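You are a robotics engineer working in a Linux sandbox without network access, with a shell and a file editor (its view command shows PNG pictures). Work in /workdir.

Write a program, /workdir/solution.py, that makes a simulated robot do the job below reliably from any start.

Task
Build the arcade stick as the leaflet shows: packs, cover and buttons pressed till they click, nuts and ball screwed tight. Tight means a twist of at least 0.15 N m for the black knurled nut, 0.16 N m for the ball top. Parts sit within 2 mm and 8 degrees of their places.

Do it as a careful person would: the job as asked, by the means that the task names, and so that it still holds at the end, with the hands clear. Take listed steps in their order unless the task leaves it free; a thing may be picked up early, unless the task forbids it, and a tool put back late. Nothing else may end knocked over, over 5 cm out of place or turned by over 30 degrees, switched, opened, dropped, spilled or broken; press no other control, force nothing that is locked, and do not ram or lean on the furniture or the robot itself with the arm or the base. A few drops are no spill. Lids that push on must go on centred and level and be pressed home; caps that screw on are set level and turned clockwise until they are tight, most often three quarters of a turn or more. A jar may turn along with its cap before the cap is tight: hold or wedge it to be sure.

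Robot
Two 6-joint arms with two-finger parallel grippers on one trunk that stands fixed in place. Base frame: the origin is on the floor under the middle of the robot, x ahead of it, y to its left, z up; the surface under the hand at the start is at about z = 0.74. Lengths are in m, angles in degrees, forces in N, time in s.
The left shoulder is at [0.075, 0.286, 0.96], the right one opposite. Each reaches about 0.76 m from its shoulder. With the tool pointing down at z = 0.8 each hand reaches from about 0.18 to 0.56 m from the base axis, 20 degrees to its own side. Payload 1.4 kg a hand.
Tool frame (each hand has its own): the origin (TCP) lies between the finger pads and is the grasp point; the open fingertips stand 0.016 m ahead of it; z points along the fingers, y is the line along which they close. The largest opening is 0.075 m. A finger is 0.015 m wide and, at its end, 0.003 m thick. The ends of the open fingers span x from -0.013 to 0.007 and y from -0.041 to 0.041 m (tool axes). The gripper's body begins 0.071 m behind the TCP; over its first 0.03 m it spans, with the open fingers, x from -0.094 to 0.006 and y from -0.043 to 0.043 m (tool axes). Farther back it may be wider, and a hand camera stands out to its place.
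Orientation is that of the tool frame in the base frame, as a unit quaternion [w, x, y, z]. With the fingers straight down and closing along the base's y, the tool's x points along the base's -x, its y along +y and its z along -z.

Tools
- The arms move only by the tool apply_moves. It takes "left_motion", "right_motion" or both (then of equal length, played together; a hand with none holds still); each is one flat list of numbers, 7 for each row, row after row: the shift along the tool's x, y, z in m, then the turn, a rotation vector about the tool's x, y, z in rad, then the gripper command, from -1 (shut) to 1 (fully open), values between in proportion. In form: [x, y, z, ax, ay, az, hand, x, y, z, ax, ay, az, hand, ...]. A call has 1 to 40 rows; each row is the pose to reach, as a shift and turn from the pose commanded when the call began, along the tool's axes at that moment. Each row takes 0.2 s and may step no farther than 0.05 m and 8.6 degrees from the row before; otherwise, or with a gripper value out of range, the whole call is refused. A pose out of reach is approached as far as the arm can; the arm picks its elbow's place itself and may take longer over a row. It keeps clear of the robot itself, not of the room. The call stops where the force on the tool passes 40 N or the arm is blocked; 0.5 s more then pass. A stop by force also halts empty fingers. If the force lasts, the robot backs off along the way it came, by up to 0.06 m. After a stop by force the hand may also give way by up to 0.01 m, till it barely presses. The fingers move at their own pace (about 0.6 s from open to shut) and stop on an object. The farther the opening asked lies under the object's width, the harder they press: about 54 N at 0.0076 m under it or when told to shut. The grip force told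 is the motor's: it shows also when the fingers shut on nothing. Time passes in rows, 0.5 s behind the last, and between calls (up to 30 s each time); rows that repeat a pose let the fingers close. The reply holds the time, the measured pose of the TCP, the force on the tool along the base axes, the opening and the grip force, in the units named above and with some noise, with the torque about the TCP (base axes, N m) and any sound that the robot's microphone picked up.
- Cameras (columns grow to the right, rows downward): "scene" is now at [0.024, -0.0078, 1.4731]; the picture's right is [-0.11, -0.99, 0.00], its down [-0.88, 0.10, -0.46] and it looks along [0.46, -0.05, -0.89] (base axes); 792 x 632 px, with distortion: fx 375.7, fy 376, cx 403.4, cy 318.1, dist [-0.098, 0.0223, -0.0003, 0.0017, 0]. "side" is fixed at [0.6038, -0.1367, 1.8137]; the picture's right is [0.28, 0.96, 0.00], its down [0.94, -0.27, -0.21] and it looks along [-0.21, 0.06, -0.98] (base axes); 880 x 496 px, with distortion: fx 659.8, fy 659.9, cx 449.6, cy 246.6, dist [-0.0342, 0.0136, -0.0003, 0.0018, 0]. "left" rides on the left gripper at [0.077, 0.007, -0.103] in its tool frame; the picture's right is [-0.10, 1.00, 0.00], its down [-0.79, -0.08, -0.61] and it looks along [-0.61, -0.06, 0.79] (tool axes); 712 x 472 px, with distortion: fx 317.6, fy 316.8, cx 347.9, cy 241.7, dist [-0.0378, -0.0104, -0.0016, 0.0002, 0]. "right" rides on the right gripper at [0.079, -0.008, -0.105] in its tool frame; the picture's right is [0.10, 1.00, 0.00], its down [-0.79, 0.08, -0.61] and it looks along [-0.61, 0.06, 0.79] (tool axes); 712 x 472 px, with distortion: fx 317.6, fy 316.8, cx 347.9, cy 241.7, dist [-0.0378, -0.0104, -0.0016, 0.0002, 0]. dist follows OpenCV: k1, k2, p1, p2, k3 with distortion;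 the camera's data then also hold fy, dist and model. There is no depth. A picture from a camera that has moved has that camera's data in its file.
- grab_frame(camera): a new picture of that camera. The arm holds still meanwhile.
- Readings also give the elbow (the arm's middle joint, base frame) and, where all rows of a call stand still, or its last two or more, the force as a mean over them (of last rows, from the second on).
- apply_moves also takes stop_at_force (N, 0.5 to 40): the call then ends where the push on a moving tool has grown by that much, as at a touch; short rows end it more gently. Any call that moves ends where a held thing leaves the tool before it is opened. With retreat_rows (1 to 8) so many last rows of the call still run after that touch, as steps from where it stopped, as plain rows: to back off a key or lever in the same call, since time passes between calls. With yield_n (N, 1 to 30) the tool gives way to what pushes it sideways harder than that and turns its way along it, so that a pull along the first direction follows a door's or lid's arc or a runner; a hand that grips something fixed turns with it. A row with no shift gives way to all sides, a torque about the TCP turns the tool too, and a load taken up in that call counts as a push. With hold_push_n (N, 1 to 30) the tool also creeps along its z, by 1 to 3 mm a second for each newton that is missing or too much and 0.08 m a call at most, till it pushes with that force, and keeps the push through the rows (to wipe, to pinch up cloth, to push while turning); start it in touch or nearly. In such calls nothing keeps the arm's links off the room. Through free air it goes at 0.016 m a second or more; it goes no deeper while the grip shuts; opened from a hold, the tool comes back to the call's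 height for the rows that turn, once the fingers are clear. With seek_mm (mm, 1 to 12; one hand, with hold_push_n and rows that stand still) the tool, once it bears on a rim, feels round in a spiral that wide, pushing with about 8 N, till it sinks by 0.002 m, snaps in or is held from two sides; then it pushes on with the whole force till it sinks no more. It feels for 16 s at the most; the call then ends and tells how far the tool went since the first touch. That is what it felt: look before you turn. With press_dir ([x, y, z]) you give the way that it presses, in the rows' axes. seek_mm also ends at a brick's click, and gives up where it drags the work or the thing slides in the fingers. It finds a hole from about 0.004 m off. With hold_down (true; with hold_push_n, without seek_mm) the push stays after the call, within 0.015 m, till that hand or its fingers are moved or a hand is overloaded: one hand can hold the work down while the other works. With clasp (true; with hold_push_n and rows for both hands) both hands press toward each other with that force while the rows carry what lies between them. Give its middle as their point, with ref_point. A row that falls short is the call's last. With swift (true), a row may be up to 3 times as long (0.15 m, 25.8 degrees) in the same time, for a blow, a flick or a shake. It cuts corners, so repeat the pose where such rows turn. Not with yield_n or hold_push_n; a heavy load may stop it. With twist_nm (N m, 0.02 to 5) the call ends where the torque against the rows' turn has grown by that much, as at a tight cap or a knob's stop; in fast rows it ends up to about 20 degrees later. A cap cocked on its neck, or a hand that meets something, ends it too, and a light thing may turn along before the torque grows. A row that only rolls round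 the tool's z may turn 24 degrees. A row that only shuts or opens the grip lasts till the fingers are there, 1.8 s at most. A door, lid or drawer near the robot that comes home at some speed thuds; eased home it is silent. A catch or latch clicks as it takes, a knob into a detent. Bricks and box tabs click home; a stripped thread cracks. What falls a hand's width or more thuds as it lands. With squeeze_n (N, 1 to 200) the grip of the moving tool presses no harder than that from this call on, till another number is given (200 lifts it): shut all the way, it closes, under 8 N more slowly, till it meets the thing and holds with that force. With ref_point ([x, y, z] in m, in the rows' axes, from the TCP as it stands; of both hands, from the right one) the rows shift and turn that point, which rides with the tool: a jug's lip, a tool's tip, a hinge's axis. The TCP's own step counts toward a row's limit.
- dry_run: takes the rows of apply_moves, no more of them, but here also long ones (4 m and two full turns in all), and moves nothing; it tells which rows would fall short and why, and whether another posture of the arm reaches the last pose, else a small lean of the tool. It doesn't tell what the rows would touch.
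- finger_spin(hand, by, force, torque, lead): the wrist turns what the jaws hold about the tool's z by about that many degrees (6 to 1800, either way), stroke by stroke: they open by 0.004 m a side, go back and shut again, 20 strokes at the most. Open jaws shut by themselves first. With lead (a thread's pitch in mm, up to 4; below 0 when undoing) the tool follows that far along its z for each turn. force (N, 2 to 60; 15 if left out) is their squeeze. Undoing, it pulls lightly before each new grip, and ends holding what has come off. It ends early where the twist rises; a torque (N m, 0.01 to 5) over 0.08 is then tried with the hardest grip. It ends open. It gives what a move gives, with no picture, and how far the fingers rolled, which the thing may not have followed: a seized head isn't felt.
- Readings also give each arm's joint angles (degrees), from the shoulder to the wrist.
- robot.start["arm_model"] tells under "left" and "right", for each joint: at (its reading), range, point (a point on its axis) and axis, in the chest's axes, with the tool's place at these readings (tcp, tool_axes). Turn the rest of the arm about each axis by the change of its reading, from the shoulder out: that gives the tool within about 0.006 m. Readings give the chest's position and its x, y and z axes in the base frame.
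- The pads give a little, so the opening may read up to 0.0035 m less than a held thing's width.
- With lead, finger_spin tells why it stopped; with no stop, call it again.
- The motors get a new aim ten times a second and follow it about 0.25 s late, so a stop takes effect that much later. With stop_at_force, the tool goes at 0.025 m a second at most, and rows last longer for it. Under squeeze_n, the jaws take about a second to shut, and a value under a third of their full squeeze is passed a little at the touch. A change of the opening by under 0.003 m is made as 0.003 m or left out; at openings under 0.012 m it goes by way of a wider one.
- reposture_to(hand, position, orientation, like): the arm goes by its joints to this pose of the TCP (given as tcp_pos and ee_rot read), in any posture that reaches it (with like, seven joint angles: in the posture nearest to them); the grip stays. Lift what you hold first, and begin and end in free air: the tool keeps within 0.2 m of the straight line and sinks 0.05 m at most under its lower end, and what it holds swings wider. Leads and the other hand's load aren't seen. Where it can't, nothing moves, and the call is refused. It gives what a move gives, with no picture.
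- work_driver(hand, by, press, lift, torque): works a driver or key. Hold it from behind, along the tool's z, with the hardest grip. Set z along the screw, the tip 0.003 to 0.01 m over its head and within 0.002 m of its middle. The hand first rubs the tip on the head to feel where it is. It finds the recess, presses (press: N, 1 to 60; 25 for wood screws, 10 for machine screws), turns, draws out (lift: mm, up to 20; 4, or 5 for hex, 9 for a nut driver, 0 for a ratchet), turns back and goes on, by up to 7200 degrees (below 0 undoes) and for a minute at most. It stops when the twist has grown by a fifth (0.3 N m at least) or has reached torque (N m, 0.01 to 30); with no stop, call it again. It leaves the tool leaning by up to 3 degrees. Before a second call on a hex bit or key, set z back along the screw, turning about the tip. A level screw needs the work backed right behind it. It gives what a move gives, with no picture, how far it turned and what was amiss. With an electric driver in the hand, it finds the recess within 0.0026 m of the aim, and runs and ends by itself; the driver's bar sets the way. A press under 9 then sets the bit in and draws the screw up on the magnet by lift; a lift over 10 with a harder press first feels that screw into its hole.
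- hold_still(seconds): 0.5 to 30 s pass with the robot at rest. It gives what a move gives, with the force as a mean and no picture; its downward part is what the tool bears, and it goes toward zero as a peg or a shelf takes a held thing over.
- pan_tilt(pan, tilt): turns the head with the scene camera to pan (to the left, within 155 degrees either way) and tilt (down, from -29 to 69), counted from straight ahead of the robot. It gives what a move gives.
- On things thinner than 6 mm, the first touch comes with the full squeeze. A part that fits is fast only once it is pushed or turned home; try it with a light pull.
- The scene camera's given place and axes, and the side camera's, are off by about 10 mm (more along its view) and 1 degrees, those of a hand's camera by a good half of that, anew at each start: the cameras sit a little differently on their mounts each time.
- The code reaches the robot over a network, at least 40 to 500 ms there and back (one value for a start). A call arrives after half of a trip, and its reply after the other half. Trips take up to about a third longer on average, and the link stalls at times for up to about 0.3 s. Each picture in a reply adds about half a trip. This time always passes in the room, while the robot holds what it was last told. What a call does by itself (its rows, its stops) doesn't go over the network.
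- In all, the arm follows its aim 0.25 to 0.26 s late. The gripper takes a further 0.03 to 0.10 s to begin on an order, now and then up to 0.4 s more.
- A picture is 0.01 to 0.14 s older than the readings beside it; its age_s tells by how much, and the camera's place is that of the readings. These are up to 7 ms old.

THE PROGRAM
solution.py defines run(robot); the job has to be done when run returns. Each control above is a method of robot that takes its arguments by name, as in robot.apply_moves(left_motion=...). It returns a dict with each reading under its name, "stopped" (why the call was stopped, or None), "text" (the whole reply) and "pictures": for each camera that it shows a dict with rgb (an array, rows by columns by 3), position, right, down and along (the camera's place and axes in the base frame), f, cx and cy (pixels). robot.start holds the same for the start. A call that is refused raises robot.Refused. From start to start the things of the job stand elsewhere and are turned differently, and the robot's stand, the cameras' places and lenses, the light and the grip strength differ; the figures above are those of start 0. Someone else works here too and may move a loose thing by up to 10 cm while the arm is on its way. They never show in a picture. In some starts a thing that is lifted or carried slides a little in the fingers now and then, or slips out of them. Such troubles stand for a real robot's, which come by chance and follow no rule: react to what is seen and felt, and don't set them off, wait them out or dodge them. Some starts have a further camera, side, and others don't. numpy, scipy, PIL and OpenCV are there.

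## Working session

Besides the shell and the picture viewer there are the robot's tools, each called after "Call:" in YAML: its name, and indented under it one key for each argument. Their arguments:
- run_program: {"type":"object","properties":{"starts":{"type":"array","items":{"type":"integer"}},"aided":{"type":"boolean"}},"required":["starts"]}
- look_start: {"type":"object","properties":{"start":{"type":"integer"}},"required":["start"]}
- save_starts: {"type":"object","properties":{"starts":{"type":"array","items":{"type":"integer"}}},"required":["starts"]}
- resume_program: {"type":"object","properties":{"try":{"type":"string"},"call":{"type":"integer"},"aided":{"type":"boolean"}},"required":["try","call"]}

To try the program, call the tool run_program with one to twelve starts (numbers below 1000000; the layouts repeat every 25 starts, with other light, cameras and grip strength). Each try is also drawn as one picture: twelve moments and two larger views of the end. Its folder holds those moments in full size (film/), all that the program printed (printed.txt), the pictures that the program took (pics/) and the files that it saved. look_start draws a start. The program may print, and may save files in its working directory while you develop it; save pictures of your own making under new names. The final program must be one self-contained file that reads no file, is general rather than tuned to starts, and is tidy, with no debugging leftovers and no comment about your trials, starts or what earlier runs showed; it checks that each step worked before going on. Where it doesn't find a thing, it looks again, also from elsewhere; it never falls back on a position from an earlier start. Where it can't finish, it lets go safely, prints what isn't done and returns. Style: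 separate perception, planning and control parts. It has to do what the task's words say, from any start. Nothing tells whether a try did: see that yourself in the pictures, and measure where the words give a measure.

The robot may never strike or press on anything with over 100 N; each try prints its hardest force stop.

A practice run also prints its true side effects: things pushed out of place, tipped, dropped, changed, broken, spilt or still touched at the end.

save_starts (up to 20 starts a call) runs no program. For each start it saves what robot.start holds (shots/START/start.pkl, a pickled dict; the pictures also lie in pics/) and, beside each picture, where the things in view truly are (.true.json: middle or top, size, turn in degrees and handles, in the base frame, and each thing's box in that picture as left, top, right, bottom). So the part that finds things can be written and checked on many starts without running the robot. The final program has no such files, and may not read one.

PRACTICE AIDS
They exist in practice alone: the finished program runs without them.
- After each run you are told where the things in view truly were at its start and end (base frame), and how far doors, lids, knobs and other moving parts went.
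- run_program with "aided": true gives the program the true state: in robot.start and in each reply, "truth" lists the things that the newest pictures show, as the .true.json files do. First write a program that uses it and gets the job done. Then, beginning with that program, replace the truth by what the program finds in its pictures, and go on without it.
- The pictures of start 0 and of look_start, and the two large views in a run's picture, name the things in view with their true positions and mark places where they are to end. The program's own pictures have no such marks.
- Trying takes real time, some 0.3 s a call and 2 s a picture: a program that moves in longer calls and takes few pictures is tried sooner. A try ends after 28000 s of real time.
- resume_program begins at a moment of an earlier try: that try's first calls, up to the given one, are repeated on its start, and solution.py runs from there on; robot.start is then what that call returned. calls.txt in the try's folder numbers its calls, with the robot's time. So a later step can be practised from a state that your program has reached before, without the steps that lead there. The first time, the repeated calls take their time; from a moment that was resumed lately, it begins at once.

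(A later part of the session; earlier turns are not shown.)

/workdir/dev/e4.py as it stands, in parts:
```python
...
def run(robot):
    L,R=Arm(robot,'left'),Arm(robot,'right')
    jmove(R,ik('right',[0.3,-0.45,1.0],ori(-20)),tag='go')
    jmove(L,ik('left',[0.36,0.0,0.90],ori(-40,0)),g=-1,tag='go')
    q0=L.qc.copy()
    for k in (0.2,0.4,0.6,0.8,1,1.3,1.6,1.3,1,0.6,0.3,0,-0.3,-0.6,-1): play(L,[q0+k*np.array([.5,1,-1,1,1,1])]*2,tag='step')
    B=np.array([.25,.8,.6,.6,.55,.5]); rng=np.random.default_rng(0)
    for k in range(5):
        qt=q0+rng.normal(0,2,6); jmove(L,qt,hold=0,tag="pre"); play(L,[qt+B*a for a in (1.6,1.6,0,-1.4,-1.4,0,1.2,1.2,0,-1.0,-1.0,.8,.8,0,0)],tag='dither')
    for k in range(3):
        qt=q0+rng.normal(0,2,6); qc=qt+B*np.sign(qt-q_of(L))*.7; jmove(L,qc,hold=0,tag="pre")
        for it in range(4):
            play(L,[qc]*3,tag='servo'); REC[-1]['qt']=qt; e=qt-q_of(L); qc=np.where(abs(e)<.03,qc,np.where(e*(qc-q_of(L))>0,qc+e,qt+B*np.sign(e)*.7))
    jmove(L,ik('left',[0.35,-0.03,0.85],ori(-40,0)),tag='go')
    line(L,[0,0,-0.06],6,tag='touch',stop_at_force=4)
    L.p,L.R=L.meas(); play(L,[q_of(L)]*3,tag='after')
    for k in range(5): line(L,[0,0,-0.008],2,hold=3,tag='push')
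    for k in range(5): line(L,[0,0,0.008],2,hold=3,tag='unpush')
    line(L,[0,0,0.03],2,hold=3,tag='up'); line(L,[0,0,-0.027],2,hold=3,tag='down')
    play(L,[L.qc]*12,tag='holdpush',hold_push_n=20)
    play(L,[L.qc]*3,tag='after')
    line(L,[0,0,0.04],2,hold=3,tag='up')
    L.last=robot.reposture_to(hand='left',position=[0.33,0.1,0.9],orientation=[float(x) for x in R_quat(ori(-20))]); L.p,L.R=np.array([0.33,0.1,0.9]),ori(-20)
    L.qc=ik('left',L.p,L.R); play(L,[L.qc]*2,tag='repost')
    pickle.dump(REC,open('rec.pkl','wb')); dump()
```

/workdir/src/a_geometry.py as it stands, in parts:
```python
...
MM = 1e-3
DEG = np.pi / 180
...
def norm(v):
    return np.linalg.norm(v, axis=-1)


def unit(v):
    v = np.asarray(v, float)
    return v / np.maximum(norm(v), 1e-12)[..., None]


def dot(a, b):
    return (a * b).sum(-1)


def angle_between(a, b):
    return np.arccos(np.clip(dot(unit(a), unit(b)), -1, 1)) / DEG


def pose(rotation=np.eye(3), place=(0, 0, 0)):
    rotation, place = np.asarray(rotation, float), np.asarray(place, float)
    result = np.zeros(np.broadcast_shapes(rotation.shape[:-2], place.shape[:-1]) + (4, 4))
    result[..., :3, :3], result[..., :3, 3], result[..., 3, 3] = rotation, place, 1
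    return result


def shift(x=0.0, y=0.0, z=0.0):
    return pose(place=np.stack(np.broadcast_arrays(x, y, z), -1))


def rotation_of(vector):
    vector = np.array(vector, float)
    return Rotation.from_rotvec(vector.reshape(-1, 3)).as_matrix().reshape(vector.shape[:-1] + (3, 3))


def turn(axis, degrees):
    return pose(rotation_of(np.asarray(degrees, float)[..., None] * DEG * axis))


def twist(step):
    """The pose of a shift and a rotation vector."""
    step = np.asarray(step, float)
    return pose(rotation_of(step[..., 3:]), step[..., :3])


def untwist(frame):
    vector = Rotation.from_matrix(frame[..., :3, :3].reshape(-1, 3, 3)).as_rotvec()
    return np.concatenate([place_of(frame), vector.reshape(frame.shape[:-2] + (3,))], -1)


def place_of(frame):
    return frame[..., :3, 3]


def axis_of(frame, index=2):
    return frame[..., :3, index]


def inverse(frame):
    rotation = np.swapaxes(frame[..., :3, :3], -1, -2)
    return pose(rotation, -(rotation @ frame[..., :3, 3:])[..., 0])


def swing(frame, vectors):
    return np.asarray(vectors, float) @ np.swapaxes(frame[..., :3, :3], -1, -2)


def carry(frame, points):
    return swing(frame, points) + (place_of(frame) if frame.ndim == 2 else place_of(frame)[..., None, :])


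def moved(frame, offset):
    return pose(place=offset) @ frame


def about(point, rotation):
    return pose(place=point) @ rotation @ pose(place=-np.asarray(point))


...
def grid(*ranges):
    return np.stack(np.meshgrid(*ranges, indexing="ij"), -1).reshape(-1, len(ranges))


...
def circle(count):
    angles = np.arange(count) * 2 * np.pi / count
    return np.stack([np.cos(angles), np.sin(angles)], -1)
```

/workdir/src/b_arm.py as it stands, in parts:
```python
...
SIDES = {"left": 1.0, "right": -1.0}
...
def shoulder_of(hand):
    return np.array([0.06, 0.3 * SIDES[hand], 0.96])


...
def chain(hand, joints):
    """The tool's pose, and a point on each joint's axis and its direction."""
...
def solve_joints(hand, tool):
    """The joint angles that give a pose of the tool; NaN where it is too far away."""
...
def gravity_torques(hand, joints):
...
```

View /workdir/runs/008_start0/film.png

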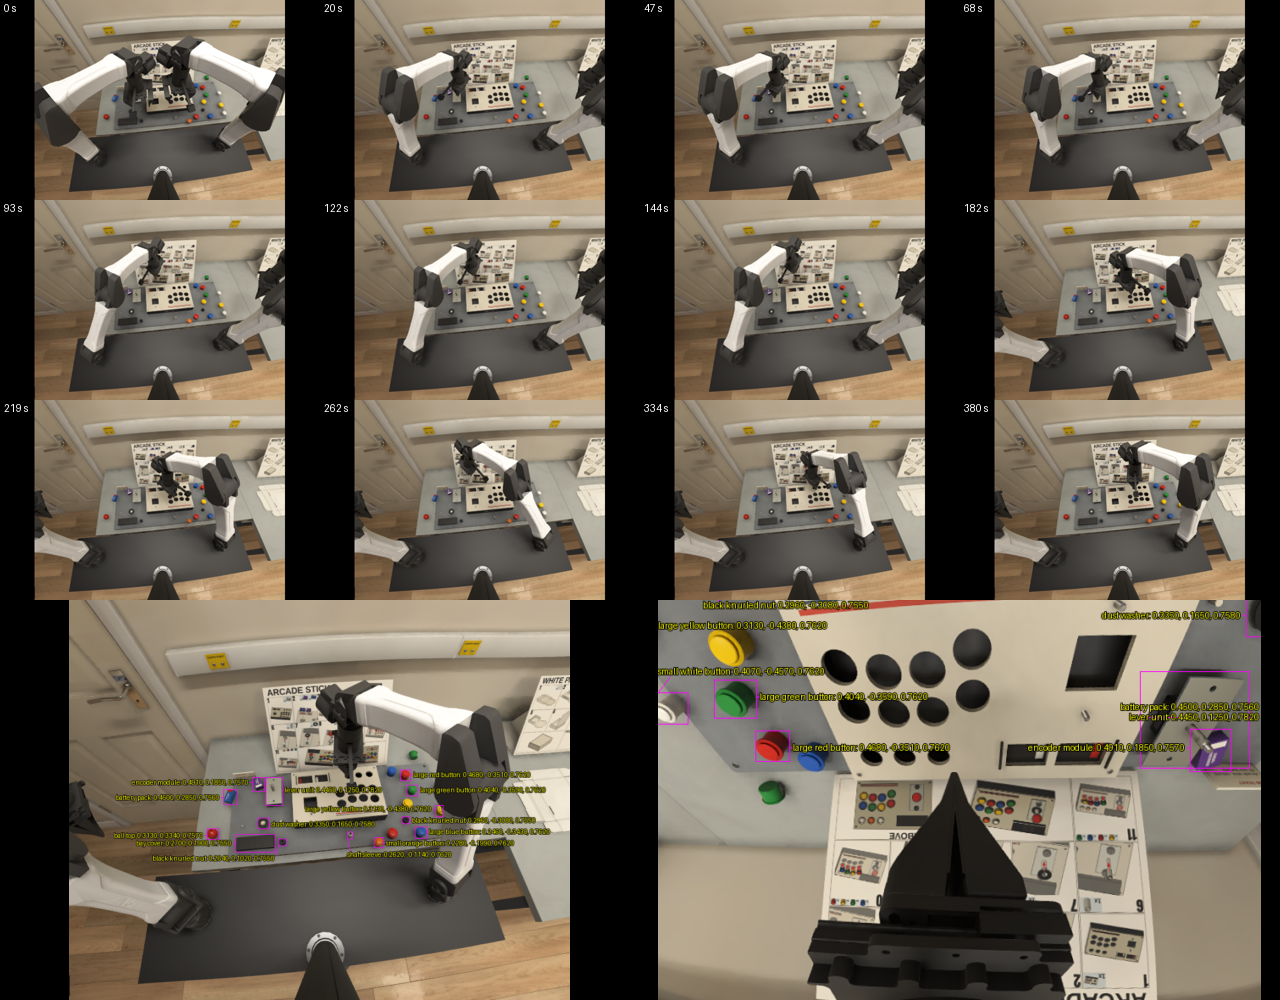

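```bash
cd /workdir && cat > src/c_shapes.py <<'E'
# ======================================================================================================================
# Shapes
# ======================================================================================================================

BRIGHT = np.ones(3) / 3
SMOOTH, CREASE, MARK = range(3)
EDGE = np.dtype([("point", float, 3), ("tangent", float, 3), ("outward", float, 3), ("faces", float, (2, 3)),
                 ("tint", float, 3), ("sort", int), ("piece", int)])


def edge_samples(starts, ends, spacing, **fields):
    """Points along straight edges, each with the fields of its edge."""
    starts, ends = np.reshape(starts, (-1, 3)), np.reshape(ends, (-1, 3))
    counts = np.maximum(1, np.round(norm(ends - starts) / spacing)).astype(int)
    edges = np.zeros(len(starts), EDGE)
    edges["point"], edges["tangent"], edges["piece"] = starts, ends - starts, -1
    for name, value in fields.items():
        edges[name] = value
    edges = np.repeat(edges, counts)
    edges["point"] += edges["tangent"] * np.concatenate([(np.arange(n) + 0.5) / n for n in counts])[:, None]
    edges["tangent"] = unit(edges["tangent"])
    return edges


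def rectangle(half_x, half_y):
    return np.array([[1, 1], [-1, 1], [-1, -1], [1, -1]]) * [half_x, half_y]


def level(outline, z):
    return np.c_[outline, np.full(len(outline), z)] * MM


def mark(outline, z, tint, facing=1, spacing=3):
    """The border of a hole or label (mm) on a level face. `tint` weighs the colours that are stronger inside it."""
    starts = level(outline, z)
    ends = np.roll(starts, -1, 0)
    return edge_samples(starts, ends, spacing * MM, outward=unit(np.cross(ends - starts, Z)), faces=facing * Z,
                        tint=tint, sort=MARK)


class Piece:
    """A convex solid, given as level outlines from the bottom up."""

    def __init__(self, rings, is_round):
        self.rings, self.is_round = np.array(rings), is_round
        self.corners = self.rings.reshape(-1, 3)
        self.following = np.roll(self.rings, -1, 1)
        self.walls = unit(np.cross((self.following - self.rings)[:-1], np.diff(self.rings, axis=0)))
        self.normals = np.vstack([self.walls.reshape(-1, 3), Z, -Z])
        self.offsets = (self.corners @ self.normals.T).max(0)
        self.middle = (self.corners.max(0) + self.corners.min(0)) / 2
        self.half = np.ptp(self.corners, axis=0) / 2

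    def edges(self, spacing):
        cap = np.broadcast_to(Z, self.walls[:1].shape)
        tiers = np.concatenate([-cap, self.walls, cap])
        starts = np.concatenate([self.rings, self.rings[:-1]])
        ends = np.concatenate([self.following, self.rings[1:]])
        faces = np.concatenate([np.stack([tiers[:-1], tiers[1:]], -2),
                                np.stack([np.roll(self.walls, 1, 1), self.walls], -2)]).reshape(-1, 2, 3)
        sort = np.where(angle_between(faces[:, 0], faces[:, 1]) > 50, CREASE, SMOOTH)
        return edge_samples(starts, ends, spacing, faces=faces, outward=unit(faces.sum(1)), sort=sort)

    def crossing(self, eyes, points):
        """Whether each line of sight meets the solid, and at what share of the way to its point."""
        rate = (points - eyes) @ self.normals.T
        share = (self.offsets - 0.1 * MM - eyes @ self.normals.T) / np.where(abs(rate) < 1e-9, 1e-9, rate)
        enters, leaves = np.where(rate < 0, share, -np.inf).max(-1), np.where(rate > 0, share, np.inf).min(-1)
        return enters < leaves, enters

    def distance(self, points):
        """From the box or cylinder round the solid; below zero inside it."""
        points = abs(points - self.middle)
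        if self.is_round:
            beyond = np.stack([np.hypot(points[..., 0], points[..., 1]), points[..., 2]], -1) - self.half[1:]
        else:
            beyond = points - self.half
        return norm(np.maximum(beyond, 0)) + np.minimum(beyond.max(-1), 0)


def lathe(*profile):
    """A turned piece, from pairs of radius and height in mm."""
    return Piece([level(circle(32) * radius, z) for radius, z in profile], True)


def rod(radius, bottom, top):
    return lathe((radius, bottom), (radius, top))


def block(length, width, bottom, top, at=(0, 0)):
    return Piece([level(rectangle(length / 2, width / 2) + at, z) for z in (bottom, top)], False)


class Shape:
    """Convex pieces and marks, with the edges that a camera can see of them."""

    def __init__(self, pieces, marks=(), tint=(0, 0, 0), spacing=3):
        self.pieces, self.tint = list(pieces), np.array(tint, float)
        edges = [piece.edges(spacing * MM) for piece in self.pieces]
        for index, own in enumerate(edges):
            own["piece"] = index
        self.edges = np.concatenate(edges + list(marks))
        self.corners = np.vstack([piece.corners for piece in self.pieces] or [self.edges["point"]])
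        self.radius = norm(self.corners).max()

    def seen_from(self, eye):
        """The edges in view. Those of the outline take the shape's tint."""
        facing = dot(self.edges["faces"], (eye - self.edges["point"])[:, None]) > 0
        facing |= ~self.edges["faces"].any(-1)
        outline = facing[:, 0] != facing[:, 1]
        chosen = outline | (facing[:, 0] & (self.edges["sort"] != SMOOTH))
        edges, outline = self.edges[chosen], outline[chosen]
        hidden = np.zeros(len(edges), bool)
        for index, piece in enumerate(self.pieces if len(self.pieces) > 1 else ()):
            meets, share = piece.crossing(eye, edges["point"])
            meets &= edges["piece"] != index
            hidden |= meets & (share < 0.999)
            outline &= ~meets
        edges["tint"][outline] = self.tint
        edges["sort"][outline] = MARK
        return edges[~hidden]

    def distance(self, points):
        return np.min([piece.distance(points) for piece in self.pieces], 0)

    def depth(self, frame):
        """How far the shape reaches below its origin when it is turned like `frame`."""
        return -(frame[..., 2, :3] @ self.corners.T).min(-1)


E
cat > src/d_things.py <<'E'
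# ======================================================================================================================
# The hand and the things of the job (dimensions in mm)
# ======================================================================================================================

TABLE_TOP, MAT_TOP, CASE_TOP = 0.740, 0.748, 0.800
FINGERTIP = 16 * MM
FINGER_RIDGE = np.array([[4.95, 2.79, 16.2], [5.09, 7.62, -11.25], [5.6, 22.1, -47.35]]) * MM
FINGER_BACK = np.array([[4.93, 0.06, 15.95], [-5.99, 0.1, 16.0], [-18.61, 0.08, 1.85], [-41.5, 1.57, -24.0]]) * MM


def finger_outline(opening):
    """The edges of the dark fingers that stand out against the room in the hand's own camera."""
    edges = []
    for side, (line, outward) in itertools.product((1, -1), ((FINGER_RIDGE, Y), (FINGER_BACK, -Y))):
        line = (line + opening / 2 * Y) * [1, side, 1]
        edges.append(edge_samples(line[:-1], line[1:], 2.5 * MM, outward=side * outward, tint=-BRIGHT, sort=MARK))
    return Shape([], edges)


def hand_hulls(opening):
    """Convex pieces that cover the fingers and the gripper's body in the hand's own camera."""
    sections = [[(x, y, z) for x in (front, back) for y in (-0.3, thick)] for front, back, thick, z in
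                ((5.3, -6.5, 3.1, 16.5), (5.5, -30, 7.9, -11), (9, -75, 30, -64))]
    fingers = [(np.vstack(sections[i:i + 2]) * MM + opening / 2 * Y) * [1, side, 1] for i in (0, 1) for side in (1, -1)]
    return fingers + [block(110, 130, -85, -58, at=(-43, 0)).corners]


LARGE_HOLES = [(-4, -8), (10, -45), (10, -82), (4, -119), (-42, -8), (-28, -45), (-28, -82), (-34, -119)]
SMALL_HOLES = [(62, -45), (62, -82), (62, -119)]
BATTERY_BAY, ENCODER_BAY, COVER_PLACE, LEVER_HOLE = (62, 103), (62, 48), (62, 76.5), (-28, 92)
STUDS = [(14, 92), (-70, 92)]

CASE_FACE = Shape([], [
    *[mark(circle(24) * 15 + at, 0, -BRIGHT, spacing=5) for at in LARGE_HOLES],
    *[mark(circle(24) * 12 + at, 0, -BRIGHT, spacing=5) for at in SMALL_HOLES],
    mark(rectangle(14.5, 24.5) + BATTERY_BAY, 0, -BRIGHT, spacing=5),
    mark(rectangle(14.5, 21.5) + ENCODER_BAY, 0, -BRIGHT, spacing=5),
    mark(rectangle(21.6, 21.6) + LEVER_HOLE, 0, -BRIGHT, spacing=5),
    mark(rectangle(2.1, 72) + (-75.8, -57.5), 0, -Y, spacing=8),
    mark(rectangle(95, 150), 0, BRIGHT, spacing=8)])
E
cat > src/e_pictures.py <<'E'
# ======================================================================================================================
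# Perception: pictures and edge fitting
# ======================================================================================================================

LINEAR_LIGHT = ((np.arange(256) / 255.0) ** 2.2).astype(np.float32)
DARK_NOISE = 0.006
CLEAR_EDGE = 0.035


def sample(image, pixels, mode=cv2.INTER_LINEAR, border=cv2.BORDER_REPLICATE):
    pixels = np.asarray(pixels, np.float32)
    flat = pixels.reshape(-1, pixels.shape[-2], 2) if pixels.ndim > 2 else pixels[None]
    if not flat.size:
        return np.zeros(pixels.shape[:-1] + image.shape[2:], image.dtype)
    return cv2.remap(image, flat, None, mode, borderMode=border).reshape(pixels.shape[:-1] + image.shape[2:])


class Picture:
    """One picture, the pose of its camera, and which of its pixels show the scene unhindered."""

    def __init__(self, data):
        self.rgb = np.ascontiguousarray(data["rgb"], np.uint8)
        axes = np.array([data["right"], data["down"], data["along"]]).T
        self.told = pose(Rotation.from_matrix(axes).as_matrix(), data["position"])
        self.camera = self.told
        self.focal = np.array([data["f"], data.get("fy", data["f"])])
        self.centre = np.array([data["cx"], data["cy"]])
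        self.lens = np.array(data.get("dist", np.zeros(5)), float)
        self.light = cv2.GaussianBlur(LINEAR_LIGHT[self.rgb], (0, 0), 0.7)
        self.free = np.zeros(self.rgb.shape[:2], np.uint8)
        self.free[4:-4, 4:-4] = 1

    @property
    def eye(self):
        return place_of(self.camera)

    def project(self, points):
        local = (points - self.eye) @ self.camera[:3, :3]
        flat = np.clip(local[..., :2] / np.maximum(local[..., 2:], 1e-3), -20, 20)
        x, y = np.clip(flat[..., 0], -1.6, 1.6), np.clip(flat[..., 1], -1.6, 1.6)
        square = np.minimum(x * x + y * y, 2.6)
        k1, k2, p1, p2 = self.lens[:4]
        skew = np.stack([2 * p1 * x * y + p2 * (square + 2 * x * x), p1 * (square + 2 * y * y) + 2 * p2 * x * y], -1)
        return (flat * (1 + k1 * square + k2 * square ** 2)[..., None] + skew) * self.focal + self.centre

    def rays(self, pixels):
        matrix = np.array([[self.focal[0], 0, self.centre[0]], [0, self.focal[1], self.centre[1]], [0, 0, 1]])
        flat = cv2.undistortPointsIter(np.array(pixels, float).reshape(-1, 1, 2), matrix, self.lens, None, None,
                                       (cv2.TERM_CRITERIA_COUNT, 20, 0))[:, 0]
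        return unit(swing(self.camera, np.c_[flat, np.ones(len(flat))]))

    def on_level(self, pixels, z):
        rays = self.rays(pixels)
        return self.eye + rays * ((z - self.eye[2]) / np.minimum(rays[:, 2], -0.02))[:, None]

    def pixel_size(self, point):
        return norm(point - self.eye) / self.focal[0]

    def is_free(self, pixels, free=None):
        return sample(self.free if free is None else free, pixels, cv2.INTER_NEAREST, cv2.BORDER_CONSTANT) > 0

    def without(self, hulls, margin=2):
        """The free pixels, less those that the given convex pieces cover."""
        free = self.free.copy()
        for hull in hulls:
            hull = hull[(hull - self.eye) @ axis_of(self.camera) > 0.005]
            if len(hull) > 2:
                outline = cv2.convexHull(np.round(self.project(hull)).astype(np.int32))
                cv2.fillConvexPoly(free, outline, 0)
                cv2.polylines(free, [outline], True, 0, 2 * margin)
        return free

    def edge_lines(self, shape, frame):
        """The shape's edges in view, their points, their pixels and the outward direction across each."""
        edges = shape.seen_from(carry(inverse(frame), self.eye))
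        local = edges["point"] + 0.1 * MM * np.stack([0 * edges["point"], edges["tangent"], edges["outward"]])
        points = carry(frame, local)
        pixels, along, outward = self.project(points)
        across = unit(along - pixels)[:, ::-1] * [1, -1]
        across *= np.where(dot(outward - pixels, across) < 0, -1, 1)[:, None]
        return edges, points[0], pixels, across

    def edge_strength(self, edges, pixels, across, steps):
        """The contrast of the right sort at each half-pixel step across each edge."""
        steps = np.r_[steps[0] - [1, 0.5], steps, steps[-1] + [0.5, 1]]
        line, along = pixels[:, None] + steps[:, None] * across[:, None], across[:, None, ::-1] * [1, -1]
        profile = (sample(self.light, line - along) + sample(self.light, line) + sample(self.light, line + along)) / 3
        fall = profile[:, :-4] - profile[:, 4:]
        signed = edges["tint"].any(1)
        strength = np.where(signed[:, None], dot(fall, edges["tint"][:, None]), abs(fall.mean(-1)))
        brightness = cv2.blur(profile.mean(-1), (13, 1), borderType=cv2.BORDER_REPLICATE)[:, 2:-2]
        return strength, strength / (brightness + DARK_NOISE)

    def find_edges(self, edges, pixels, across, reach):
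        """How far from each predicted pixel the edge lies, and how clear it is, from 0 to 1."""
        steps = np.arange(-reach - 0.5, reach + 0.51, 0.5)
        strength, contrast = self.edge_strength(edges, pixels, across, steps)
        before, middle, after = strength[:, :-2], strength[:, 1:-1], strength[:, 2:]
        contrast = np.where((middle >= before) & (middle > after), np.maximum(contrast[:, 1:-1], 0), 0)
        best = (np.sqrt(contrast) * np.exp(-(steps[1:-1] / reach) ** 2)).argmax(1)
        rows = np.arange(len(best))
        before, middle, after, contrast = (values[rows, best] for values in (before, middle, after, contrast))
        offsets = steps[best + 1] + np.clip(0.25 * (before - after) / np.minimum(before - 2 * middle + after, -1e-9), -0.5, 0.5)
        return offsets, clearness(contrast)


def clearness(contrast):
    contrast = np.maximum(contrast - CLEAR_EDGE, 0)
    return contrast / (contrast + 2 * CLEAR_EDGE)


@dataclass
class Fit:
    frame: np.ndarray
    information: np.ndarray
    support: float
    count: int


def offset_of(frame, reference):
    """The shift and the turn, both in the outer axes, that take `reference` to `frame`."""
    return np.concatenate([place_of(frame) - place_of(reference), untwist(frame @ inverse(reference))[..., 3:]], -1)


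def nudged(frame, step):
    return pose(rotation_of(step[3:]) @ frame[:3, :3], place_of(frame) + step[:3])


def belief(shifts, turns, axes=np.eye(4)):
    """An information matrix from spreads in mm and degrees along the axes of a frame."""
    spreads = np.r_[np.broadcast_to(shifts, 3) * MM, np.broadcast_to(turns, 3) * DEG]
    both = np.kron(np.eye(2), axes[:3, :3])
    return both @ np.diag(spreads ** -2.0) @ both.T


def fit_pose(shape, views, frame, prior, expected=None, reaches=(5, 3, 2, 2)):
    """Pulls a shape onto the edges in `views`, pairs of a picture and its free pixels, against a prior."""
    expected = frame if expected is None else expected
    for reach in reaches:
        slopes, misses, weights, outer = [], [], [], []
        for picture, free in views:
            edges, points, pixels, across = picture.edge_lines(shape, frame)
            shown = picture.is_free(pixels, free)
            if shown.sum() < 4:
                continue
            edges, points, pixels, across = edges[shown], points[shown], pixels[shown], across[shown]
            offsets, clear = picture.find_edges(edges, pixels, across, reach)
            slope = dot(picture.project(points + 1e-5 * np.eye(3)[:, None]) - pixels, across).T / 1e-5
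            slopes.append(np.c_[slope, np.cross(points - place_of(frame), slope)])
            misses.append(offsets)
            weights.append(clear * np.where(edges["sort"] == MARK, 1, 0.5))
            outer.append(np.where(edges["sort"] == MARK, 1, 0.5))
        if not slopes:
            return Fit(frame, np.zeros((6, 6)), 0.0, 0)
        slopes, misses, weights, outer = map(np.concatenate, (slopes, misses, weights, outer))
        step, strayed = np.zeros(6), offset_of(frame, expected)
        for tolerance in (reach, reach / 2, reach / 4, reach / 4):
            trust = weights / (1 + ((misses - slopes @ step) / tolerance) ** 2) ** 2 / max(1.0, reach / 3) ** 2
            information = slopes.T @ (slopes * trust[:, None])
            step = np.linalg.solve(information + prior, slopes.T @ (trust * misses) - prior @ strayed)
        frame = nudged(frame, step)
    agreement = weights * np.exp(-0.5 * ((misses - slopes @ step) / 0.7) ** 2)
    return Fit(frame, information, agreement.sum() / outer.sum(), len(misses))


def best_shift(shape, picture, free, frame, reach, stride=2.0):
    """Slides the shape's edges over the picture; gives the best score and the pose that goes with it."""
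    edges, _, pixels, across = picture.edge_lines(shape, frame)
    every = max(1, len(edges) // 70)
    edges, pixels, across = edges[::every], pixels[::every], across[::every]
    steps = np.arange(-(reach // stride), reach // stride + 1) * stride
    shifts = grid(steps, steps)
    places = pixels + shifts[:, None]
    spread = max(1.0, 0.7 * stride) * across
    inside, outside = sample(picture.light, places - spread), sample(picture.light, places + spread)
    fall = (inside - outside) / ((inside + outside).mean(-1, keepdims=True) / 2 + DARK_NOISE)
    contrast = np.where(edges["tint"].any(1), dot(fall, edges["tint"]), abs(fall.mean(-1)) / 2)
    shown = picture.is_free(places, free)
    scores = (np.clip(contrast, -0.1, 0.6) * shown).sum(1) / np.maximum(shown.sum(1), 0.5 * len(edges) + 1)
    best = scores.argmax()
    return scores[best], slid(picture, frame, shifts[best])


def slid(picture, frame, pixels):
    """The pose swung round the camera so that it shows that many pixels farther on."""
    origin = picture.project(place_of(frame))
    old, new = picture.rays([origin, origin + pixels])
    return moved(frame, (new - old) * norm(place_of(frame) - picture.eye))


E
cat > src/f_calibration.py <<'E'
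# ======================================================================================================================
# Perception: the case, and the arms' calibration against it
# ======================================================================================================================

LOOSE_BELIEF = belief(30, 10)
POSE_NOISE = np.diag(np.r_[[0.4 * MM] * 3, [0.08 * DEG] * 3] ** 2)


def local_contrast(image, free):
    def smooth(width):
        return cv2.GaussianBlur(image * free, (0, 0), width) / (cv2.GaussianBlur(free, (0, 0), width) + 1e-4)
    return np.clip(smooth(1) - smooth(5), -0.5, 0.5) * free


def search_case(picture, free, guess, reach, yaws, lifts=(0.0,)):
    """Matches the pattern of the case's holes in a view from above that is made from the picture."""
    cell, half = 2 * MM, np.array([58, 85])
    pattern = np.full(2 * half + 1, 0.4, np.float32)
    outlines = [rectangle(95, 150)] + [circle(24) * 15 + at for at in LARGE_HOLES]
    outlines += [circle(24) * 12 + at for at in SMALL_HOLES] + [rectangle(21.6, 21.6) + LEVER_HOLE]
    for index, outline in enumerate(outlines):
        cv2.fillConvexPoly(pattern, np.round((outline * MM / cell + half)[:, ::-1] * 16).astype(np.int32),
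                           float(index == 0), shift=4)
    pattern = local_contrast(pattern, np.ones_like(pattern))
    extra = int(reach / cell)
    xs, ys = (np.arange(-n - extra, n + extra + 1) * cell for n in half)
    plane = grid(xs, ys, [0.0]).reshape(len(xs), len(ys), 3)
    grey, found = np.log(picture.light.mean(-1) + 0.02) / 2, []
    for yaw, lift in itertools.product(yaws, lifts):
        frame = guess @ turn(Z, yaw) @ shift(z=lift)
        pixels = picture.project(carry(frame, plane))
        view = local_contrast(sample(grey, pixels), picture.is_free(pixels, free).astype(np.float32))
        scores = cv2.matchTemplate(view, pattern, cv2.TM_CCORR)
        row, column = np.unravel_index(scores.argmax(), scores.shape)
        found.append((scores.max(), frame @ shift((row - extra) * cell, (column - extra) * cell)))
    return max(found, key=lambda item: item[0])[1]


def fit_case(picture, free, guess, reaches=(8, 5, 3, 2, 2)):
    fit = fit_pose(CASE_FACE, [(picture, free)], guess, LOOSE_BELIEF, reaches=reaches)
    return fit if fit.support > 0.55 and fit.count > 70 else None


def camera_from_case(picture, fit, case):
    """The camera's pose that puts the fitted case at its known place, and the covariance of that pose."""
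    lever = np.eye(6)
    lever[:3, 3:] = np.cross(np.eye(3), picture.eye - place_of(fit.frame)).T
    covariance = lever @ np.linalg.inv(fit.information + LOOSE_BELIEF) @ lever.T
    return case @ inverse(fit.frame) @ picture.camera, covariance


def fit_fingers(picture, tool, opening):
    """Where the fingers truly are in the hand's camera; `tool` is where they are told to be."""
    shape, free = finger_outline(opening), picture.free
    starts = [moved(tool, depth * axis_of(picture.camera)) for depth in np.arange(-20, 21, 4) * MM]
    _, frame = max((best_shift(shape, picture, free, start, 28, 1.5) for start in starts), key=lambda item: item[0])
    return fit_pose(shape, [(picture, free)], frame, belief(8, 0.6), pose(tool[:3, :3], place_of(frame)), (4, 3, 2, 2, 2))


class Calibration:
    """Where one arm's fingers and camera truly are for a reading of its joints.

    The terms are the joints' zero errors, their give under load and their play, and small poses of the shoulder,
    the fingers and the camera. They are fitted to all that the hand's camera has seen of the case and the fingers.
    """

    POSE_UNITS = np.array([MM] * 3 + [DEG] * 3)
    EXPECTED = np.r_[np.zeros(6), [0.07, 0.05, 0.09, 0.3, 0.3, 0.3], [-0.13, -0.03, -0.02, -0.03, -0.07, -0.04], np.zeros(18)]
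    SPREADS = np.r_[[2.5] * 6, [0.02, 0.05, 0.05, 0.2, 0.2, 0.2], [0.03] * 6,
                    [12, 12, 4, 0.6, 0.6, 1.2] * POSE_UNITS, [0.7, 0.7, 0.7, 0.2, 0.2, 0.2] * POSE_UNITS,
                    [5, 5, 8, 0.5, 0.5, 0.5] * POSE_UNITS]

    def __init__(self, hand, told_mount):
        self.hand, self.told_mount = hand, told_mount
        self.terms = self.EXPECTED.copy()
        self.sightings, self.finger_sightings = [], []

    def footing(self, terms):
        return about(shoulder_of(self.hand), twist(terms[..., 18:24]))

    def mount(self, terms=None):
        return self.told_mount @ twist((self.terms if terms is None else terms)[..., 30:36])

    def tool(self, joints, travel=0.0, terms=None):
        """`travel` tells which way each joint last went, from -1 to 1."""
        terms = self.terms if terms is None else terms
        true = joints + terms[..., :6] + terms[..., 6:12] * gravity_torques(self.hand, joints) + terms[..., 12:18] * travel
        return self.footing(terms) @ chain(self.hand, true)[0] @ twist(terms[..., 24:30])

    def joints(self, tool, exact=True):
        true = solve_joints(self.hand, inverse(self.footing(self.terms)) @ tool @ inverse(twist(self.terms[24:30])))
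        joints = true - self.terms[:6]
        return joints - self.terms[6:12] * gravity_torques(self.hand, np.nan_to_num(joints)) if exact else joints

    def add_fingers(self, picture, fit):
        root = np.linalg.cholesky(fit.information + belief(50, 20)).T
        self.finger_sightings.append((picture.camera, fit.frame, root))
        self.refit()

    def add_camera(self, joints, travel, camera, covariance):
        root = np.linalg.cholesky(np.linalg.inv(covariance + POSE_NOISE)).T
        self.sightings = self.sightings[:24] + self.sightings[24:][-30:] + [(joints, travel, camera, root)]
        self.refit()

    def misfits(self, terms):
        """Groups of whitened misfits, for each row of `terms`."""
        groups = [offset_of(camera @ inverse(self.mount(terms)), fingers) @ root.T
                  for camera, fingers, root in self.finger_sightings]
        groups = np.stack(groups, 1) if groups else np.zeros((len(terms), 0, 6))
        if self.sightings:
            joints, travel, cameras, roots = map(np.array, zip(*self.sightings))
            predicted = self.tool(joints, travel, terms[:, None]) @ self.mount(terms[:, None])
            groups = np.concatenate([groups, (roots @ offset_of(predicted, cameras)[..., None])[..., 0]], 1)
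        return groups

    def refit(self):
        probes = np.vstack([np.zeros(36), np.eye(36)]) * 1e-3 * self.SPREADS
        for rounds in range(8):
            groups = self.misfits(self.terms + probes)
            weights = np.ones(groups.shape[1]) if rounds == 0 else 1 / np.sqrt(1 + dot(groups[0], groups[0]) / 30)
            groups = (groups * weights[:, None]).reshape(len(probes), -1)
            slopes = (groups[1:] - groups[0]) / 1e-3
            step = -np.linalg.solve(slopes @ slopes.T + np.eye(36),
                                    slopes @ groups[0] + (self.terms - self.EXPECTED) / self.SPREADS)
            self.terms = self.terms + step * self.SPREADS
            if rounds and abs(step).max() < 0.02:
                break


E
cat > dev/lib.py <<'E'
import glob,pickle,time,sys,json
for f in sorted(glob.glob('/workdir/src/[a-h]_*.py')): exec(compile(open(f).read(),f,'exec'))
np.set_printoptions(precision=2,suppress=True,linewidth=190)
def quaternion_pose(place,w): return pose(Rotation.from_quat(np.roll(w,-1)).as_matrix(),place)
def overlay(pic,items,centre=None,half=60,sc=4,free=None):
    c=pic.project(place_of(items[0][1]) if centre is None else centre); x0,y0=np.round(c).astype(int)-half
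    im=(255*(pic.rgb/255.)**.7).astype(np.uint8)
    if free is not None: im=np.where(free[...,None]>0,im,im//2+np.uint8([0,0,60]))
    im=cv2.warpAffine(im[...,::-1].copy(),np.array([[sc,0,-x0*sc],[0,sc,-y0*sc]],float),(int(2*half*sc),)*2,flags=cv2.INTER_CUBIC)
    for sh,fr in items:
        e,_,px,ac=pic.edge_lines(sh,fr)
        for u,k in zip(px,e['sort']): cv2.circle(im,tuple(np.round((u-[x0,y0])*sc).astype(int).tolist()),1,(255,0,255) if k==MARK else (255,255,0),-1)
    return im
def montage(ims,cols,out='v/a.png',labels=None):
    h=max(i.shape[0] for i in ims); w=max(i.shape[1] for i in ims); M=np.zeros(((len(ims)+cols-1)//cols*h,cols*w,3),np.uint8)
    for k,im in enumerate(ims):
        if labels: im=cv2.putText(im.copy(),str(labels[k]),(3,14),0,0.45,(0,255,255),1)
        M[k//cols*h:k//cols*h+im.shape[0],k%cols*w:k%cols*w+im.shape[1]]=im
    cv2.imwrite(out,M)
E
cat > dev/t_cal.py <<'E'
exec(open('dev/lib.py').read())
def load(run,s,verbose=True):
    st=pickle.load(open(f'shots/{s}/start.pkl','rb')); L=pickle.load(open(run+'/log.pkl','rb'))
    p=Picture(st['pictures']['scene'] if not any(l[1]=='scene' for l in L) else [l for l in L if l[1]=='scene'][0][2]['pictures']['scene'])
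    t=time.time(); g=search_case(p,p.free,shift(.475,0,CASE_TOP),0.2,(-6,-3,0,3,6)); f=fit_pose(CASE_FACE,[(p,p.free)],g,belief(15,1),reaches=(3,2,2))
    case=shift(*place_of(f.frame)[:2],CASE_TOP)@turn(Z,np.arctan2(f.frame[1,0],f.frame[0,0])/DEG); print('case',place_of(f.frame)*1000,f.support,f.count,time.time()-t)
    cal={}; out=[]
    for h in SIDES:
        p=Picture(st['pictures'][h]); tool=quaternion_pose(st[h+'_tcp_pos'],st[h+'_ee_rot']); cal[h]=c=Calibration(h,inverse(tool)@p.told)
        t=time.time(); f=fit_fingers(p,tool,st[h+'_gripper_width']); c.add_fingers(p,f); print(h,'fingers',f.support,f.count,c.terms[30:]/c.POSE_UNITS,time.time()-t)
        for i,l in enumerate(L):
            if l[1]!=h: continue
            p=Picture(l[2]['pictures'][h]); q=solve_joints(h,p.told@inverse(c.told_mount)); tr=np.sign(l[4]-l[5]) if len(l)>5 else np.zeros(6)
            tool=c.tool(q,tr); p.camera=tool@c.mount(); p.free=p.without([carry(tool,x) for x in hand_hulls(l[3][h+'_gripper_width'])],3)
            t=time.time(); f=fit_case(p,p.free,case) if len(c.sightings)>2 else None; how='direct'
            if f is None: f=fit_case(p,p.free,search_case(p,p.free,case,.06,(-6,-3,0,3,6),(-.015,0,.015))); how='search'
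            t1=time.time()
            if f:
                cam,cov=camera_from_case(p,f,case); e=offset_of(cam,p.camera)/c.POSE_UNITS; c.add_camera(q,tr,cam,cov)
                if verbose: print(i,how,'sup %.2f'%f.support,f.count,'pred err',e,'sd',np.sqrt(np.diag(cov))/c.POSE_UNITS,'%.2f %.2f'%(t1-t,time.time()-t1))
                p.seen=(cam,cov)
            else: p.seen=None
            p.q,p.tr,p.hand,p.tag,p.i=q,tr,h,l[0],i; out.append(p)
        print(c.terms[:18],c.terms[18:].reshape(3,6)/c.POSE_UNITS)
    for p in out:
        c=cal[p.hand]; p.camera=c.tool(p.q,p.tr)@c.mount()
        if p.seen: p.camera=nudged(p.camera,POSE_NOISE@np.linalg.solve(POSE_NOISE+p.seen[1],offset_of(p.seen[0],p.camera)))
    return case,cal,out
if __name__=='__main__':
    case,cal,out=load('runs/005_start9',9)
E
python3 dev/t_cal.py
```

```text
case [414.06   9.97 803.9 ] 0.9168401668907642 524 0.08741211891174316
left fingers 0.8639592260865361 106 [-2.33  0.65  3.3  -0.14 -0.02 -0.01] 0.15448212623596191
1 search sup 0.92 451 pred err [ 0.72 -0.04 10.7  -1.   -2.84  2.72] sd [0.56 0.34 0.47 0.08 0.12 0.06] 0.08 0.00
2 search sup 0.91 406 pred err [-0.85 -0.79 -0.58 -0.19 -0.09  0.04] sd [0.7  0.36 0.42 0.09 0.15 0.05] 0.08 0.00
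3 search sup 0.90 370 pred err [ 1.18 -0.5  -1.77  0.2  -0.06  0.05] sd [0.43 0.93 0.65 0.15 0.12 0.1 ] 0.08 0.00
4 direct sup 0.88 231 pred err [-0.02  0.63 -0.42  0.01  0.18 -0.11] sd [0.88 0.78 0.28 0.18 0.21 0.06] 0.01 0.00
5 direct sup 0.89 456 pred err [-0.26  1.05 -0.95 -0.1   0.04  0.01] sd [0.58 0.27 0.61 0.08 0.13 0.06] 0.01 0.00
6 direct sup 0.89 381 pred err [ 0.22  0.1   0.12 -0.03 -0.23 -0.06] sd [0.76 0.62 0.17 0.14 0.17 0.05] 0.01 0.00
7 direct sup 0.90 445 pred err [ 1.23  0.33  0.44 -0.06  0.28 -0.04] sd [0.76 0.72 0.48 0.12 0.16 0.06] 0.01 0.00
8 direct sup 0.89 381 pred err [-0.01  0.05 -0.12  0.05  0.14  0.04] sd [0.53 0.41 0.5  0.09 0.14 0.05] 0.01 0.00
9 direct sup 0.91 413 pred err [ 1.17  0.06  0.27  0.02  0.2  -0.  ] sd [1.5  1.06 0.64 0.19 0.28 0.06] 0.01 0.00
10 direct sup 0.89 455 pred err [ 0.12 -0.06  0.01 -0.05  0.12 -0.04] sd [0.44 0.25 0.47 0.07 0.1  0.05] 0.01 0.00
11 direct sup 0.88 428 pred err [-0.71 -0.38 -0.51  0.08 -0.15 -0.06] sd [0.46 0.43 0.43 0.08 0.13 0.06] 0.01 0.00
12 direct sup 0.88 472 pred err [-0.36 -0.59 -0.04 -0.07 -0.02  0.01] sd [0.63 0.47 0.54 0.09 0.13 0.06] 0.01 0.00
13 direct sup 0.91 452 pred err [ 0.13 -0.11  0.05  0.04  0.05 -0.01] sd [0.72 0.37 0.5  0.09 0.14 0.05] 0.01 0.00
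14 direct sup 0.90 412 pred err [-0.7  -0.28 -0.07  0.02 -0.15  0.11] sd [0.83 0.62 0.47 0.12 0.17 0.06] 0.01 0.00
15 direct sup 0.91 341 pred err [-0.37 -0.89  0.23  0.01 -0.07 -0.05] sd [0.76 0.46 0.27 0.11 0.17 0.04] 0.01 0.00
16 direct sup 0.90 442 pred err [ 0.35  0.23 -0.56 -0.01 -0.03 -0.03] sd [0.52 0.68 0.89 0.12 0.15 0.07] 0.01 0.00
[-0.49 -0.24 -0.26 -2.87  0.17  2.34  0.07  0.05  0.07  0.17  0.44  0.35 -0.14 -0.02 -0.01 -0.02 -0.08 -0.04] [[-4.11 -2.21  1.7   0.14 -0.54  0.11]
 [-0.63 -0.56 -0.38 -0.02  0.03  0.02]
 [-2.42  0.67  3.27 -0.14  0.01 -0.02]]
right fingers 0.8529454686939073 106 [ 2.85  1.84  4.68  0.06 -0.   -0.27] 0.15782499313354492
17 search sup 0.92 361 pred err [ 24.48 -12.11  -5.28  -0.68   4.19  -0.04] sd [0.85 0.64 0.62 0.13 0.18 0.05] 0.08 0.00
18 search sup 0.92 349 pred err [6.03 8.54 8.44 0.36 0.16 0.07] sd [0.89 0.37 0.47 0.09 0.22 0.04] 0.08 0.00
19 search sup 0.89 425 pred err [ 1.07 -1.16 -1.38 -0.01 -0.16 -0.06] sd [0.64 0.31 0.4  0.09 0.15 0.05] 0.09 0.00
20 direct sup 0.89 339 pred err [ 0.05  0.72  0.05 -0.06  0.05  0.02] sd [0.42 0.32 0.46 0.08 0.13 0.05] 0.01 0.00
21 direct sup 0.89 420 pred err [ 0.76  0.7  -0.13 -0.   -0.09 -0.02] sd [0.35 0.3  0.35 0.07 0.1  0.05] 0.01 0.00
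22 direct sup 0.91 159 pred err [-0.06 -0.98 -0.16 -0.13  0.03 -0.08] sd [1.35 1.04 0.73 0.21 0.24 0.18] 0.01 0.00
23 direct sup 0.90 338 pred err [-0.69  0.35 -0.19  0.05 -0.06 -0.  ] sd [0.44 0.42 0.3  0.08 0.12 0.05] 0.01 0.00
24 direct sup 0.89 359 pred err [ 0.2  -0.28  0.16  0.03 -0.06 -0.05] sd [0.52 0.32 0.38 0.1  0.14 0.05] 0.01 0.00
25 direct sup 0.90 480 pred err [-0.12  0.26  0.05  0.01  0.07  0.06] sd [0.37 0.53 0.35 0.08 0.1  0.06] 0.01 0.00
26 direct sup 0.90 495 pred err [ 0.13  0.31 -0.42  0.05  0.09 -0.08] sd [0.51 0.3  0.62 0.07 0.12 0.05] 0.01 0.00
27 direct sup 0.92 416 pred err [ 1.27 -0.65  0.05  0.11  0.06 -0.09] sd [1.06 0.8  0.47 0.15 0.2  0.05] 0.01 0.00
28 direct sup 0.88 370 pred err [-0.19 -0.2  -0.06  0.01  0.08 -0.01] sd [0.56 0.36 0.41 0.11 0.13 0.05] 0.01 0.00
29 direct sup 0.90 502 pred err [ 0.55  0.18  0.5   0.11 -0.03  0.01] sd [0.53 0.24 0.44 0.07 0.12 0.05] 0.01 0.01
30 direct sup 0.90 439 pred err [-0.08 -0.17  0.02 -0.08  0.02 -0.01] sd [0.62 0.44 0.36 0.09 0.15 0.05] 0.01 0.01
31 direct sup 0.92 383 pred err [-0.06 -0.06 -0.06  0.01 -0.    0.02] sd [1.18 0.81 0.46 0.16 0.24 0.06] 0.01 0.01
32 direct sup 0.90 425 pred err [ 0.73  0.39 -0.28  0.    0.2   0.02] sd [0.7  0.55 0.73 0.13 0.17 0.06] 0.01 0.01
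[-0.54  0.43 -0.47  2.81 -4.37  0.02  0.07  0.04  0.08  0.32  0.42  0.29 -0.15 -0.05 -0.02 -0.04 -0.08 -0.04] [[27.97 -8.05 -1.94 -0.52 -0.93 -0.12]
 [ 1.31  0.35 -0.55  0.01  0.   -0.02]
 [ 2.86  1.95  4.54  0.09 -0.   -0.26]]
```

```bash
cd /workdir && cat > /tmp/t5.py <<'E'
__name__='x'
exec(open('dev/t_cal.py').read())
for s in (0,4,9,20):
    case,cal,out=load(f'runs/005_start{s}',s,False); print('yaw',np.arctan2(case[1,0],case[0,0])/DEG)
E
python3 /tmp/t5.py | grep -v fingers
```

```text
case [405.   -92.46 788.63] 0.9053905174412682 524 0.09107470512390137
[ 0.32  0.67 -0.62 -1.01  0.76 -1.07  0.07  0.04  0.1   0.41  0.4   0.31 -0.13 -0.04 -0.01 -0.03 -0.08 -0.04] [[ -0.61  -3.48   1.24   0.2   -1.16  -0.07]
 [ -0.25   0.96  -0.45   0.16  -0.    -0.05]
 [ -6.05  -1.76 -16.47  -0.4   -0.82  -0.73]]
[ 0.24  0.25 -0.28 -0.43  2.4  -1.88  0.07  0.03  0.08  0.36  0.48  0.27 -0.15 -0.04 -0.02 -0.03 -0.07 -0.04] [[ 1.61  4.09 -0.13  0.13 -0.84  0.06]
 [ 0.89 -0.39 -0.74 -0.05  0.    0.01]
 [-0.2   3.8  -8.87 -0.07  0.13  0.12]]
yaw -0.18293766654451857
case [504.21 -70.86 794.32] 0.8923982664665692 524 0.09124898910522461
[-1.2   0.49 -1.32  4.07  0.35 -1.13  0.07  0.05  0.09  0.45  0.35  0.32 -0.14 -0.04 -0.02 -0.04 -0.06 -0.04] [[ 8.17  6.75 -4.39 -0.03 -0.85  0.28]
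 [ 1.48  1.04 -0.52 -0.03  0.   -0.06]
 [ 0.42  4.1   4.72 -0.12  0.4   0.44]]
[ 0.97 -0.13 -0.69 -0.64  0.02  4.42  0.07  0.05  0.07  0.26  0.47  0.3  -0.14 -0.04 -0.   -0.03 -0.06 -0.05] [[ 2.58  7.57  0.06 -0.1  -0.42  0.22]
 [ 0.45 -0.12 -0.33  0.03  0.11  0.04]
 [ 5.79  2.01 -1.25  0.28 -0.06 -0.04]]
yaw 1.1598823460736654
case [414.06   9.97 803.9 ] 0.9168401668907642 524 0.07510185241699219
[-0.49 -0.24 -0.26 -2.87  0.17  2.34  0.07  0.05  0.07  0.17  0.44  0.35 -0.14 -0.02 -0.01 -0.02 -0.08 -0.04] [[-4.11 -2.21  1.7   0.14 -0.54  0.11]
 [-0.63 -0.56 -0.38 -0.02  0.03  0.02]
 [-2.42  0.67  3.27 -0.14  0.01 -0.02]]
[-0.54  0.43 -0.47  2.81 -4.37  0.02  0.07  0.04  0.08  0.32  0.42  0.29 -0.15 -0.05 -0.02 -0.04 -0.08 -0.04] [[27.97 -8.05 -1.94 -0.52 -0.93 -0.12]
 [ 1.31  0.35 -0.55  0.01  0.   -0.02]
 [ 2.86  1.95  4.54  0.09 -0.   -0.26]]
yaw 0.6221075962924071
case [500.08  75.77 792.57] 0.874128555050803 524 0.06826305389404297
[ 0.03  0.78 -0.88  0.25  1.13 -2.22  0.07  0.04  0.08  0.24  0.41  0.32 -0.12 -0.03  0.   -0.02 -0.07 -0.05] [[-3.67  9.58 -1.56  0.11 -1.33 -0.01]
 [ 0.7   1.31 -0.55  0.15 -0.1  -0.07]
 [-6.24 -4.05 -8.63 -0.54 -0.27  0.08]]
[ 0.27  1.06 -0.82  2.86 -0.2   0.59  0.07  0.04  0.07  0.33  0.36  0.32 -0.15 -0.07 -0.01 -0.02 -0.1  -0.04] [[10.83 12.23 -1.86 -0.09 -1.3   0.06]
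 [ 0.55 -0.61 -0.19  0.01  0.02  0.04]
 [ 1.36 -0.26 -9.94  0.05 -0.2  -0.21]]
yaw 0.32595490480417627
```

```bash
cd /workdir && cat > /tmp/t6.py <<'E'
__name__='x'
exec(open('dev/lib.py').read())
for s in range(25):
    st=pickle.load(open(f'shots/{s}/start.pkl','rb')); o=[]
    P=[Picture(st['pictures'][k]) for k in ('side','scene') if k in st['pictures']]
    if s in (0,4,9,20): P.append(Picture(pickle.load(open(f'runs/005_start{s}/log.pkl','rb'))[0][2]['pictures']['scene']))
    for p in P:
        g=search_case(p,p.free,shift(.475,0,CASE_TOP),0.2,np.arange(-12,13,3)); f=fit_pose(CASE_FACE,[(p,p.free)],g,belief(15,3),reaches=(3,2,2))
        o.append(f'{(place_of(f.frame)*1000).round()} {untwist(f.frame)[3:]/DEG} {f.support:.2f}' if f.support>.5 else '-')
    print(s,' | '.join(o))
E
python3 /tmp/t6.py
```

```text
0 [403. -94. 800.] [-0.35 -0.04 -0.27] 0.93 | [404. -93. 788.] [ 0.25  0.31 -0.05] 0.53 | [405. -92. 789.] [ 0.1   0.59 -0.19] 0.91
1 [401. 121. 814.] [0.59 0.12 0.02] 0.92 | [403. 118. 799.] [ 0.4   0.12 -0.25] 0.92
2 [516. 118. 808.] [ 0.42 -0.77 -0.08] 0.74 | [506. 128. 812.] [ 0.84 -0.79 -0.  ] 0.91
3 [509. -93. 808.] [ 0.04 -0.18 -0.08] 0.92 | [495. -90. 806.] [-0.21 -0.36  0.48] 0.91
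4 [499. -95. 810.] [-0.37 -0.12  0.29] 0.92 | [507. -72. 794.] [0.05 0.24 1.18] 0.87 | [504. -71. 794.] [-0.01  0.3   1.21] 0.89
5 [407.  57. 786.] [-0.35 -0.5  -0.39] 0.81 | [384.  57. 789.] [-0.52  0.7   0.09] 0.58
6 [402.   3. 795.] [-0.15  0.12 -0.07] 0.93 | [407.  -1. 781.] [-0.71  0.16 -0.18] 0.56
7 [557. -44. 800.] [ 0.07 -0.26  0.16] 0.82 | [558. -33. 793.] [-0.71  0.2   0.93] 0.89
8 [553. -80. 792.] [0.25 0.2  0.02] 0.91 | [ 556. -102.  787.] [-0.98 -0.39 -0.22] 0.85
9 [400.  17. 796.] [ 0.19 -0.16  0.34] 0.78 | [415.  11. 802.] [ 0.72 -0.28  0.59] 0.88 | [414.  10. 804.] [ 0.73 -0.3   0.66] 0.92
10 [408. -42. 784.] [ 0.   -0.67 -0.03] 0.80 | [423. -44. 784.] [-0.21 -0.41  0.73] 0.84
11 [442.  68. 797.] [0.33 0.17 0.2 ] 0.90 | [452.  49. 787.] [-0.41  0.19 -0.52] 0.50
12 [501. -39. 785.] [-0.47  0.01  0.22] 0.92 | [492. -56. 804.] [-0.56  0.52 -0.93] 0.90
13 [408.  18. 809.] [ 0.81 -0.32 -0.07] 0.82 | [414.   5. 828.] [ 0.07 -1.47 -0.29] 0.61
14 [555. -99. 806.] [-0.17 -0.01  0.01] 0.91 | [543. -65. 823.] [ 0.84 -0.05 -0.17] 0.86
15 [448.  10. 794.] [-0.15  0.23 -0.09] 0.91 | [446.   7. 802.] [ 0.03 -0.21 -0.57] 0.91
16 [463. -43. 794.] [-0.01 -0.54 -0.12] 0.88 | [451. -47. 828.] [-1.04 -0.55 -0.04] 0.78
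17 [443. -82. 803.] [0.27 0.02 0.38] 0.70 | [447. -71. 799.] [0.56 0.68 0.52] 0.81
18 [406. 107. 798.] [ 0.3  -0.33  0.34] 0.61 | [403. 127. 784.] [0.33 0.18 0.16] 0.66
19 [497. -45. 791.] [-0.26  0.15 -0.24] 0.92 | [515. -41. 798.] [ 0.24 -0.78 -0.19] 0.73
20 [508.  53. 813.] [-0.14  0.15  0.34] 0.91 | [500.  76. 792.] [0.76 0.42 0.3 ] 0.62 | [500.  76. 793.] [0.9  0.39 0.41] 0.87
21 [499. -44. 799.] [-0.27  0.22 -0.07] 0.93 | [513. -56. 774.] [-0.68  0.77 -0.34] 0.54
22 [498. -37. 800.] [ 0.29  0.24 -0.01] 0.93 | [498. -30. 794.] [ 0.47 -0.07 -0.31] 0.89
23 - | [418. 108. 781.] [-0.2  -0.78 -0.54] 0.74
24 [446.  63. 802.] [0.45 0.05 0.41] 0.90 | [434.  53. 831.] [-0.06 -0.19 -0.04] 0.61
```

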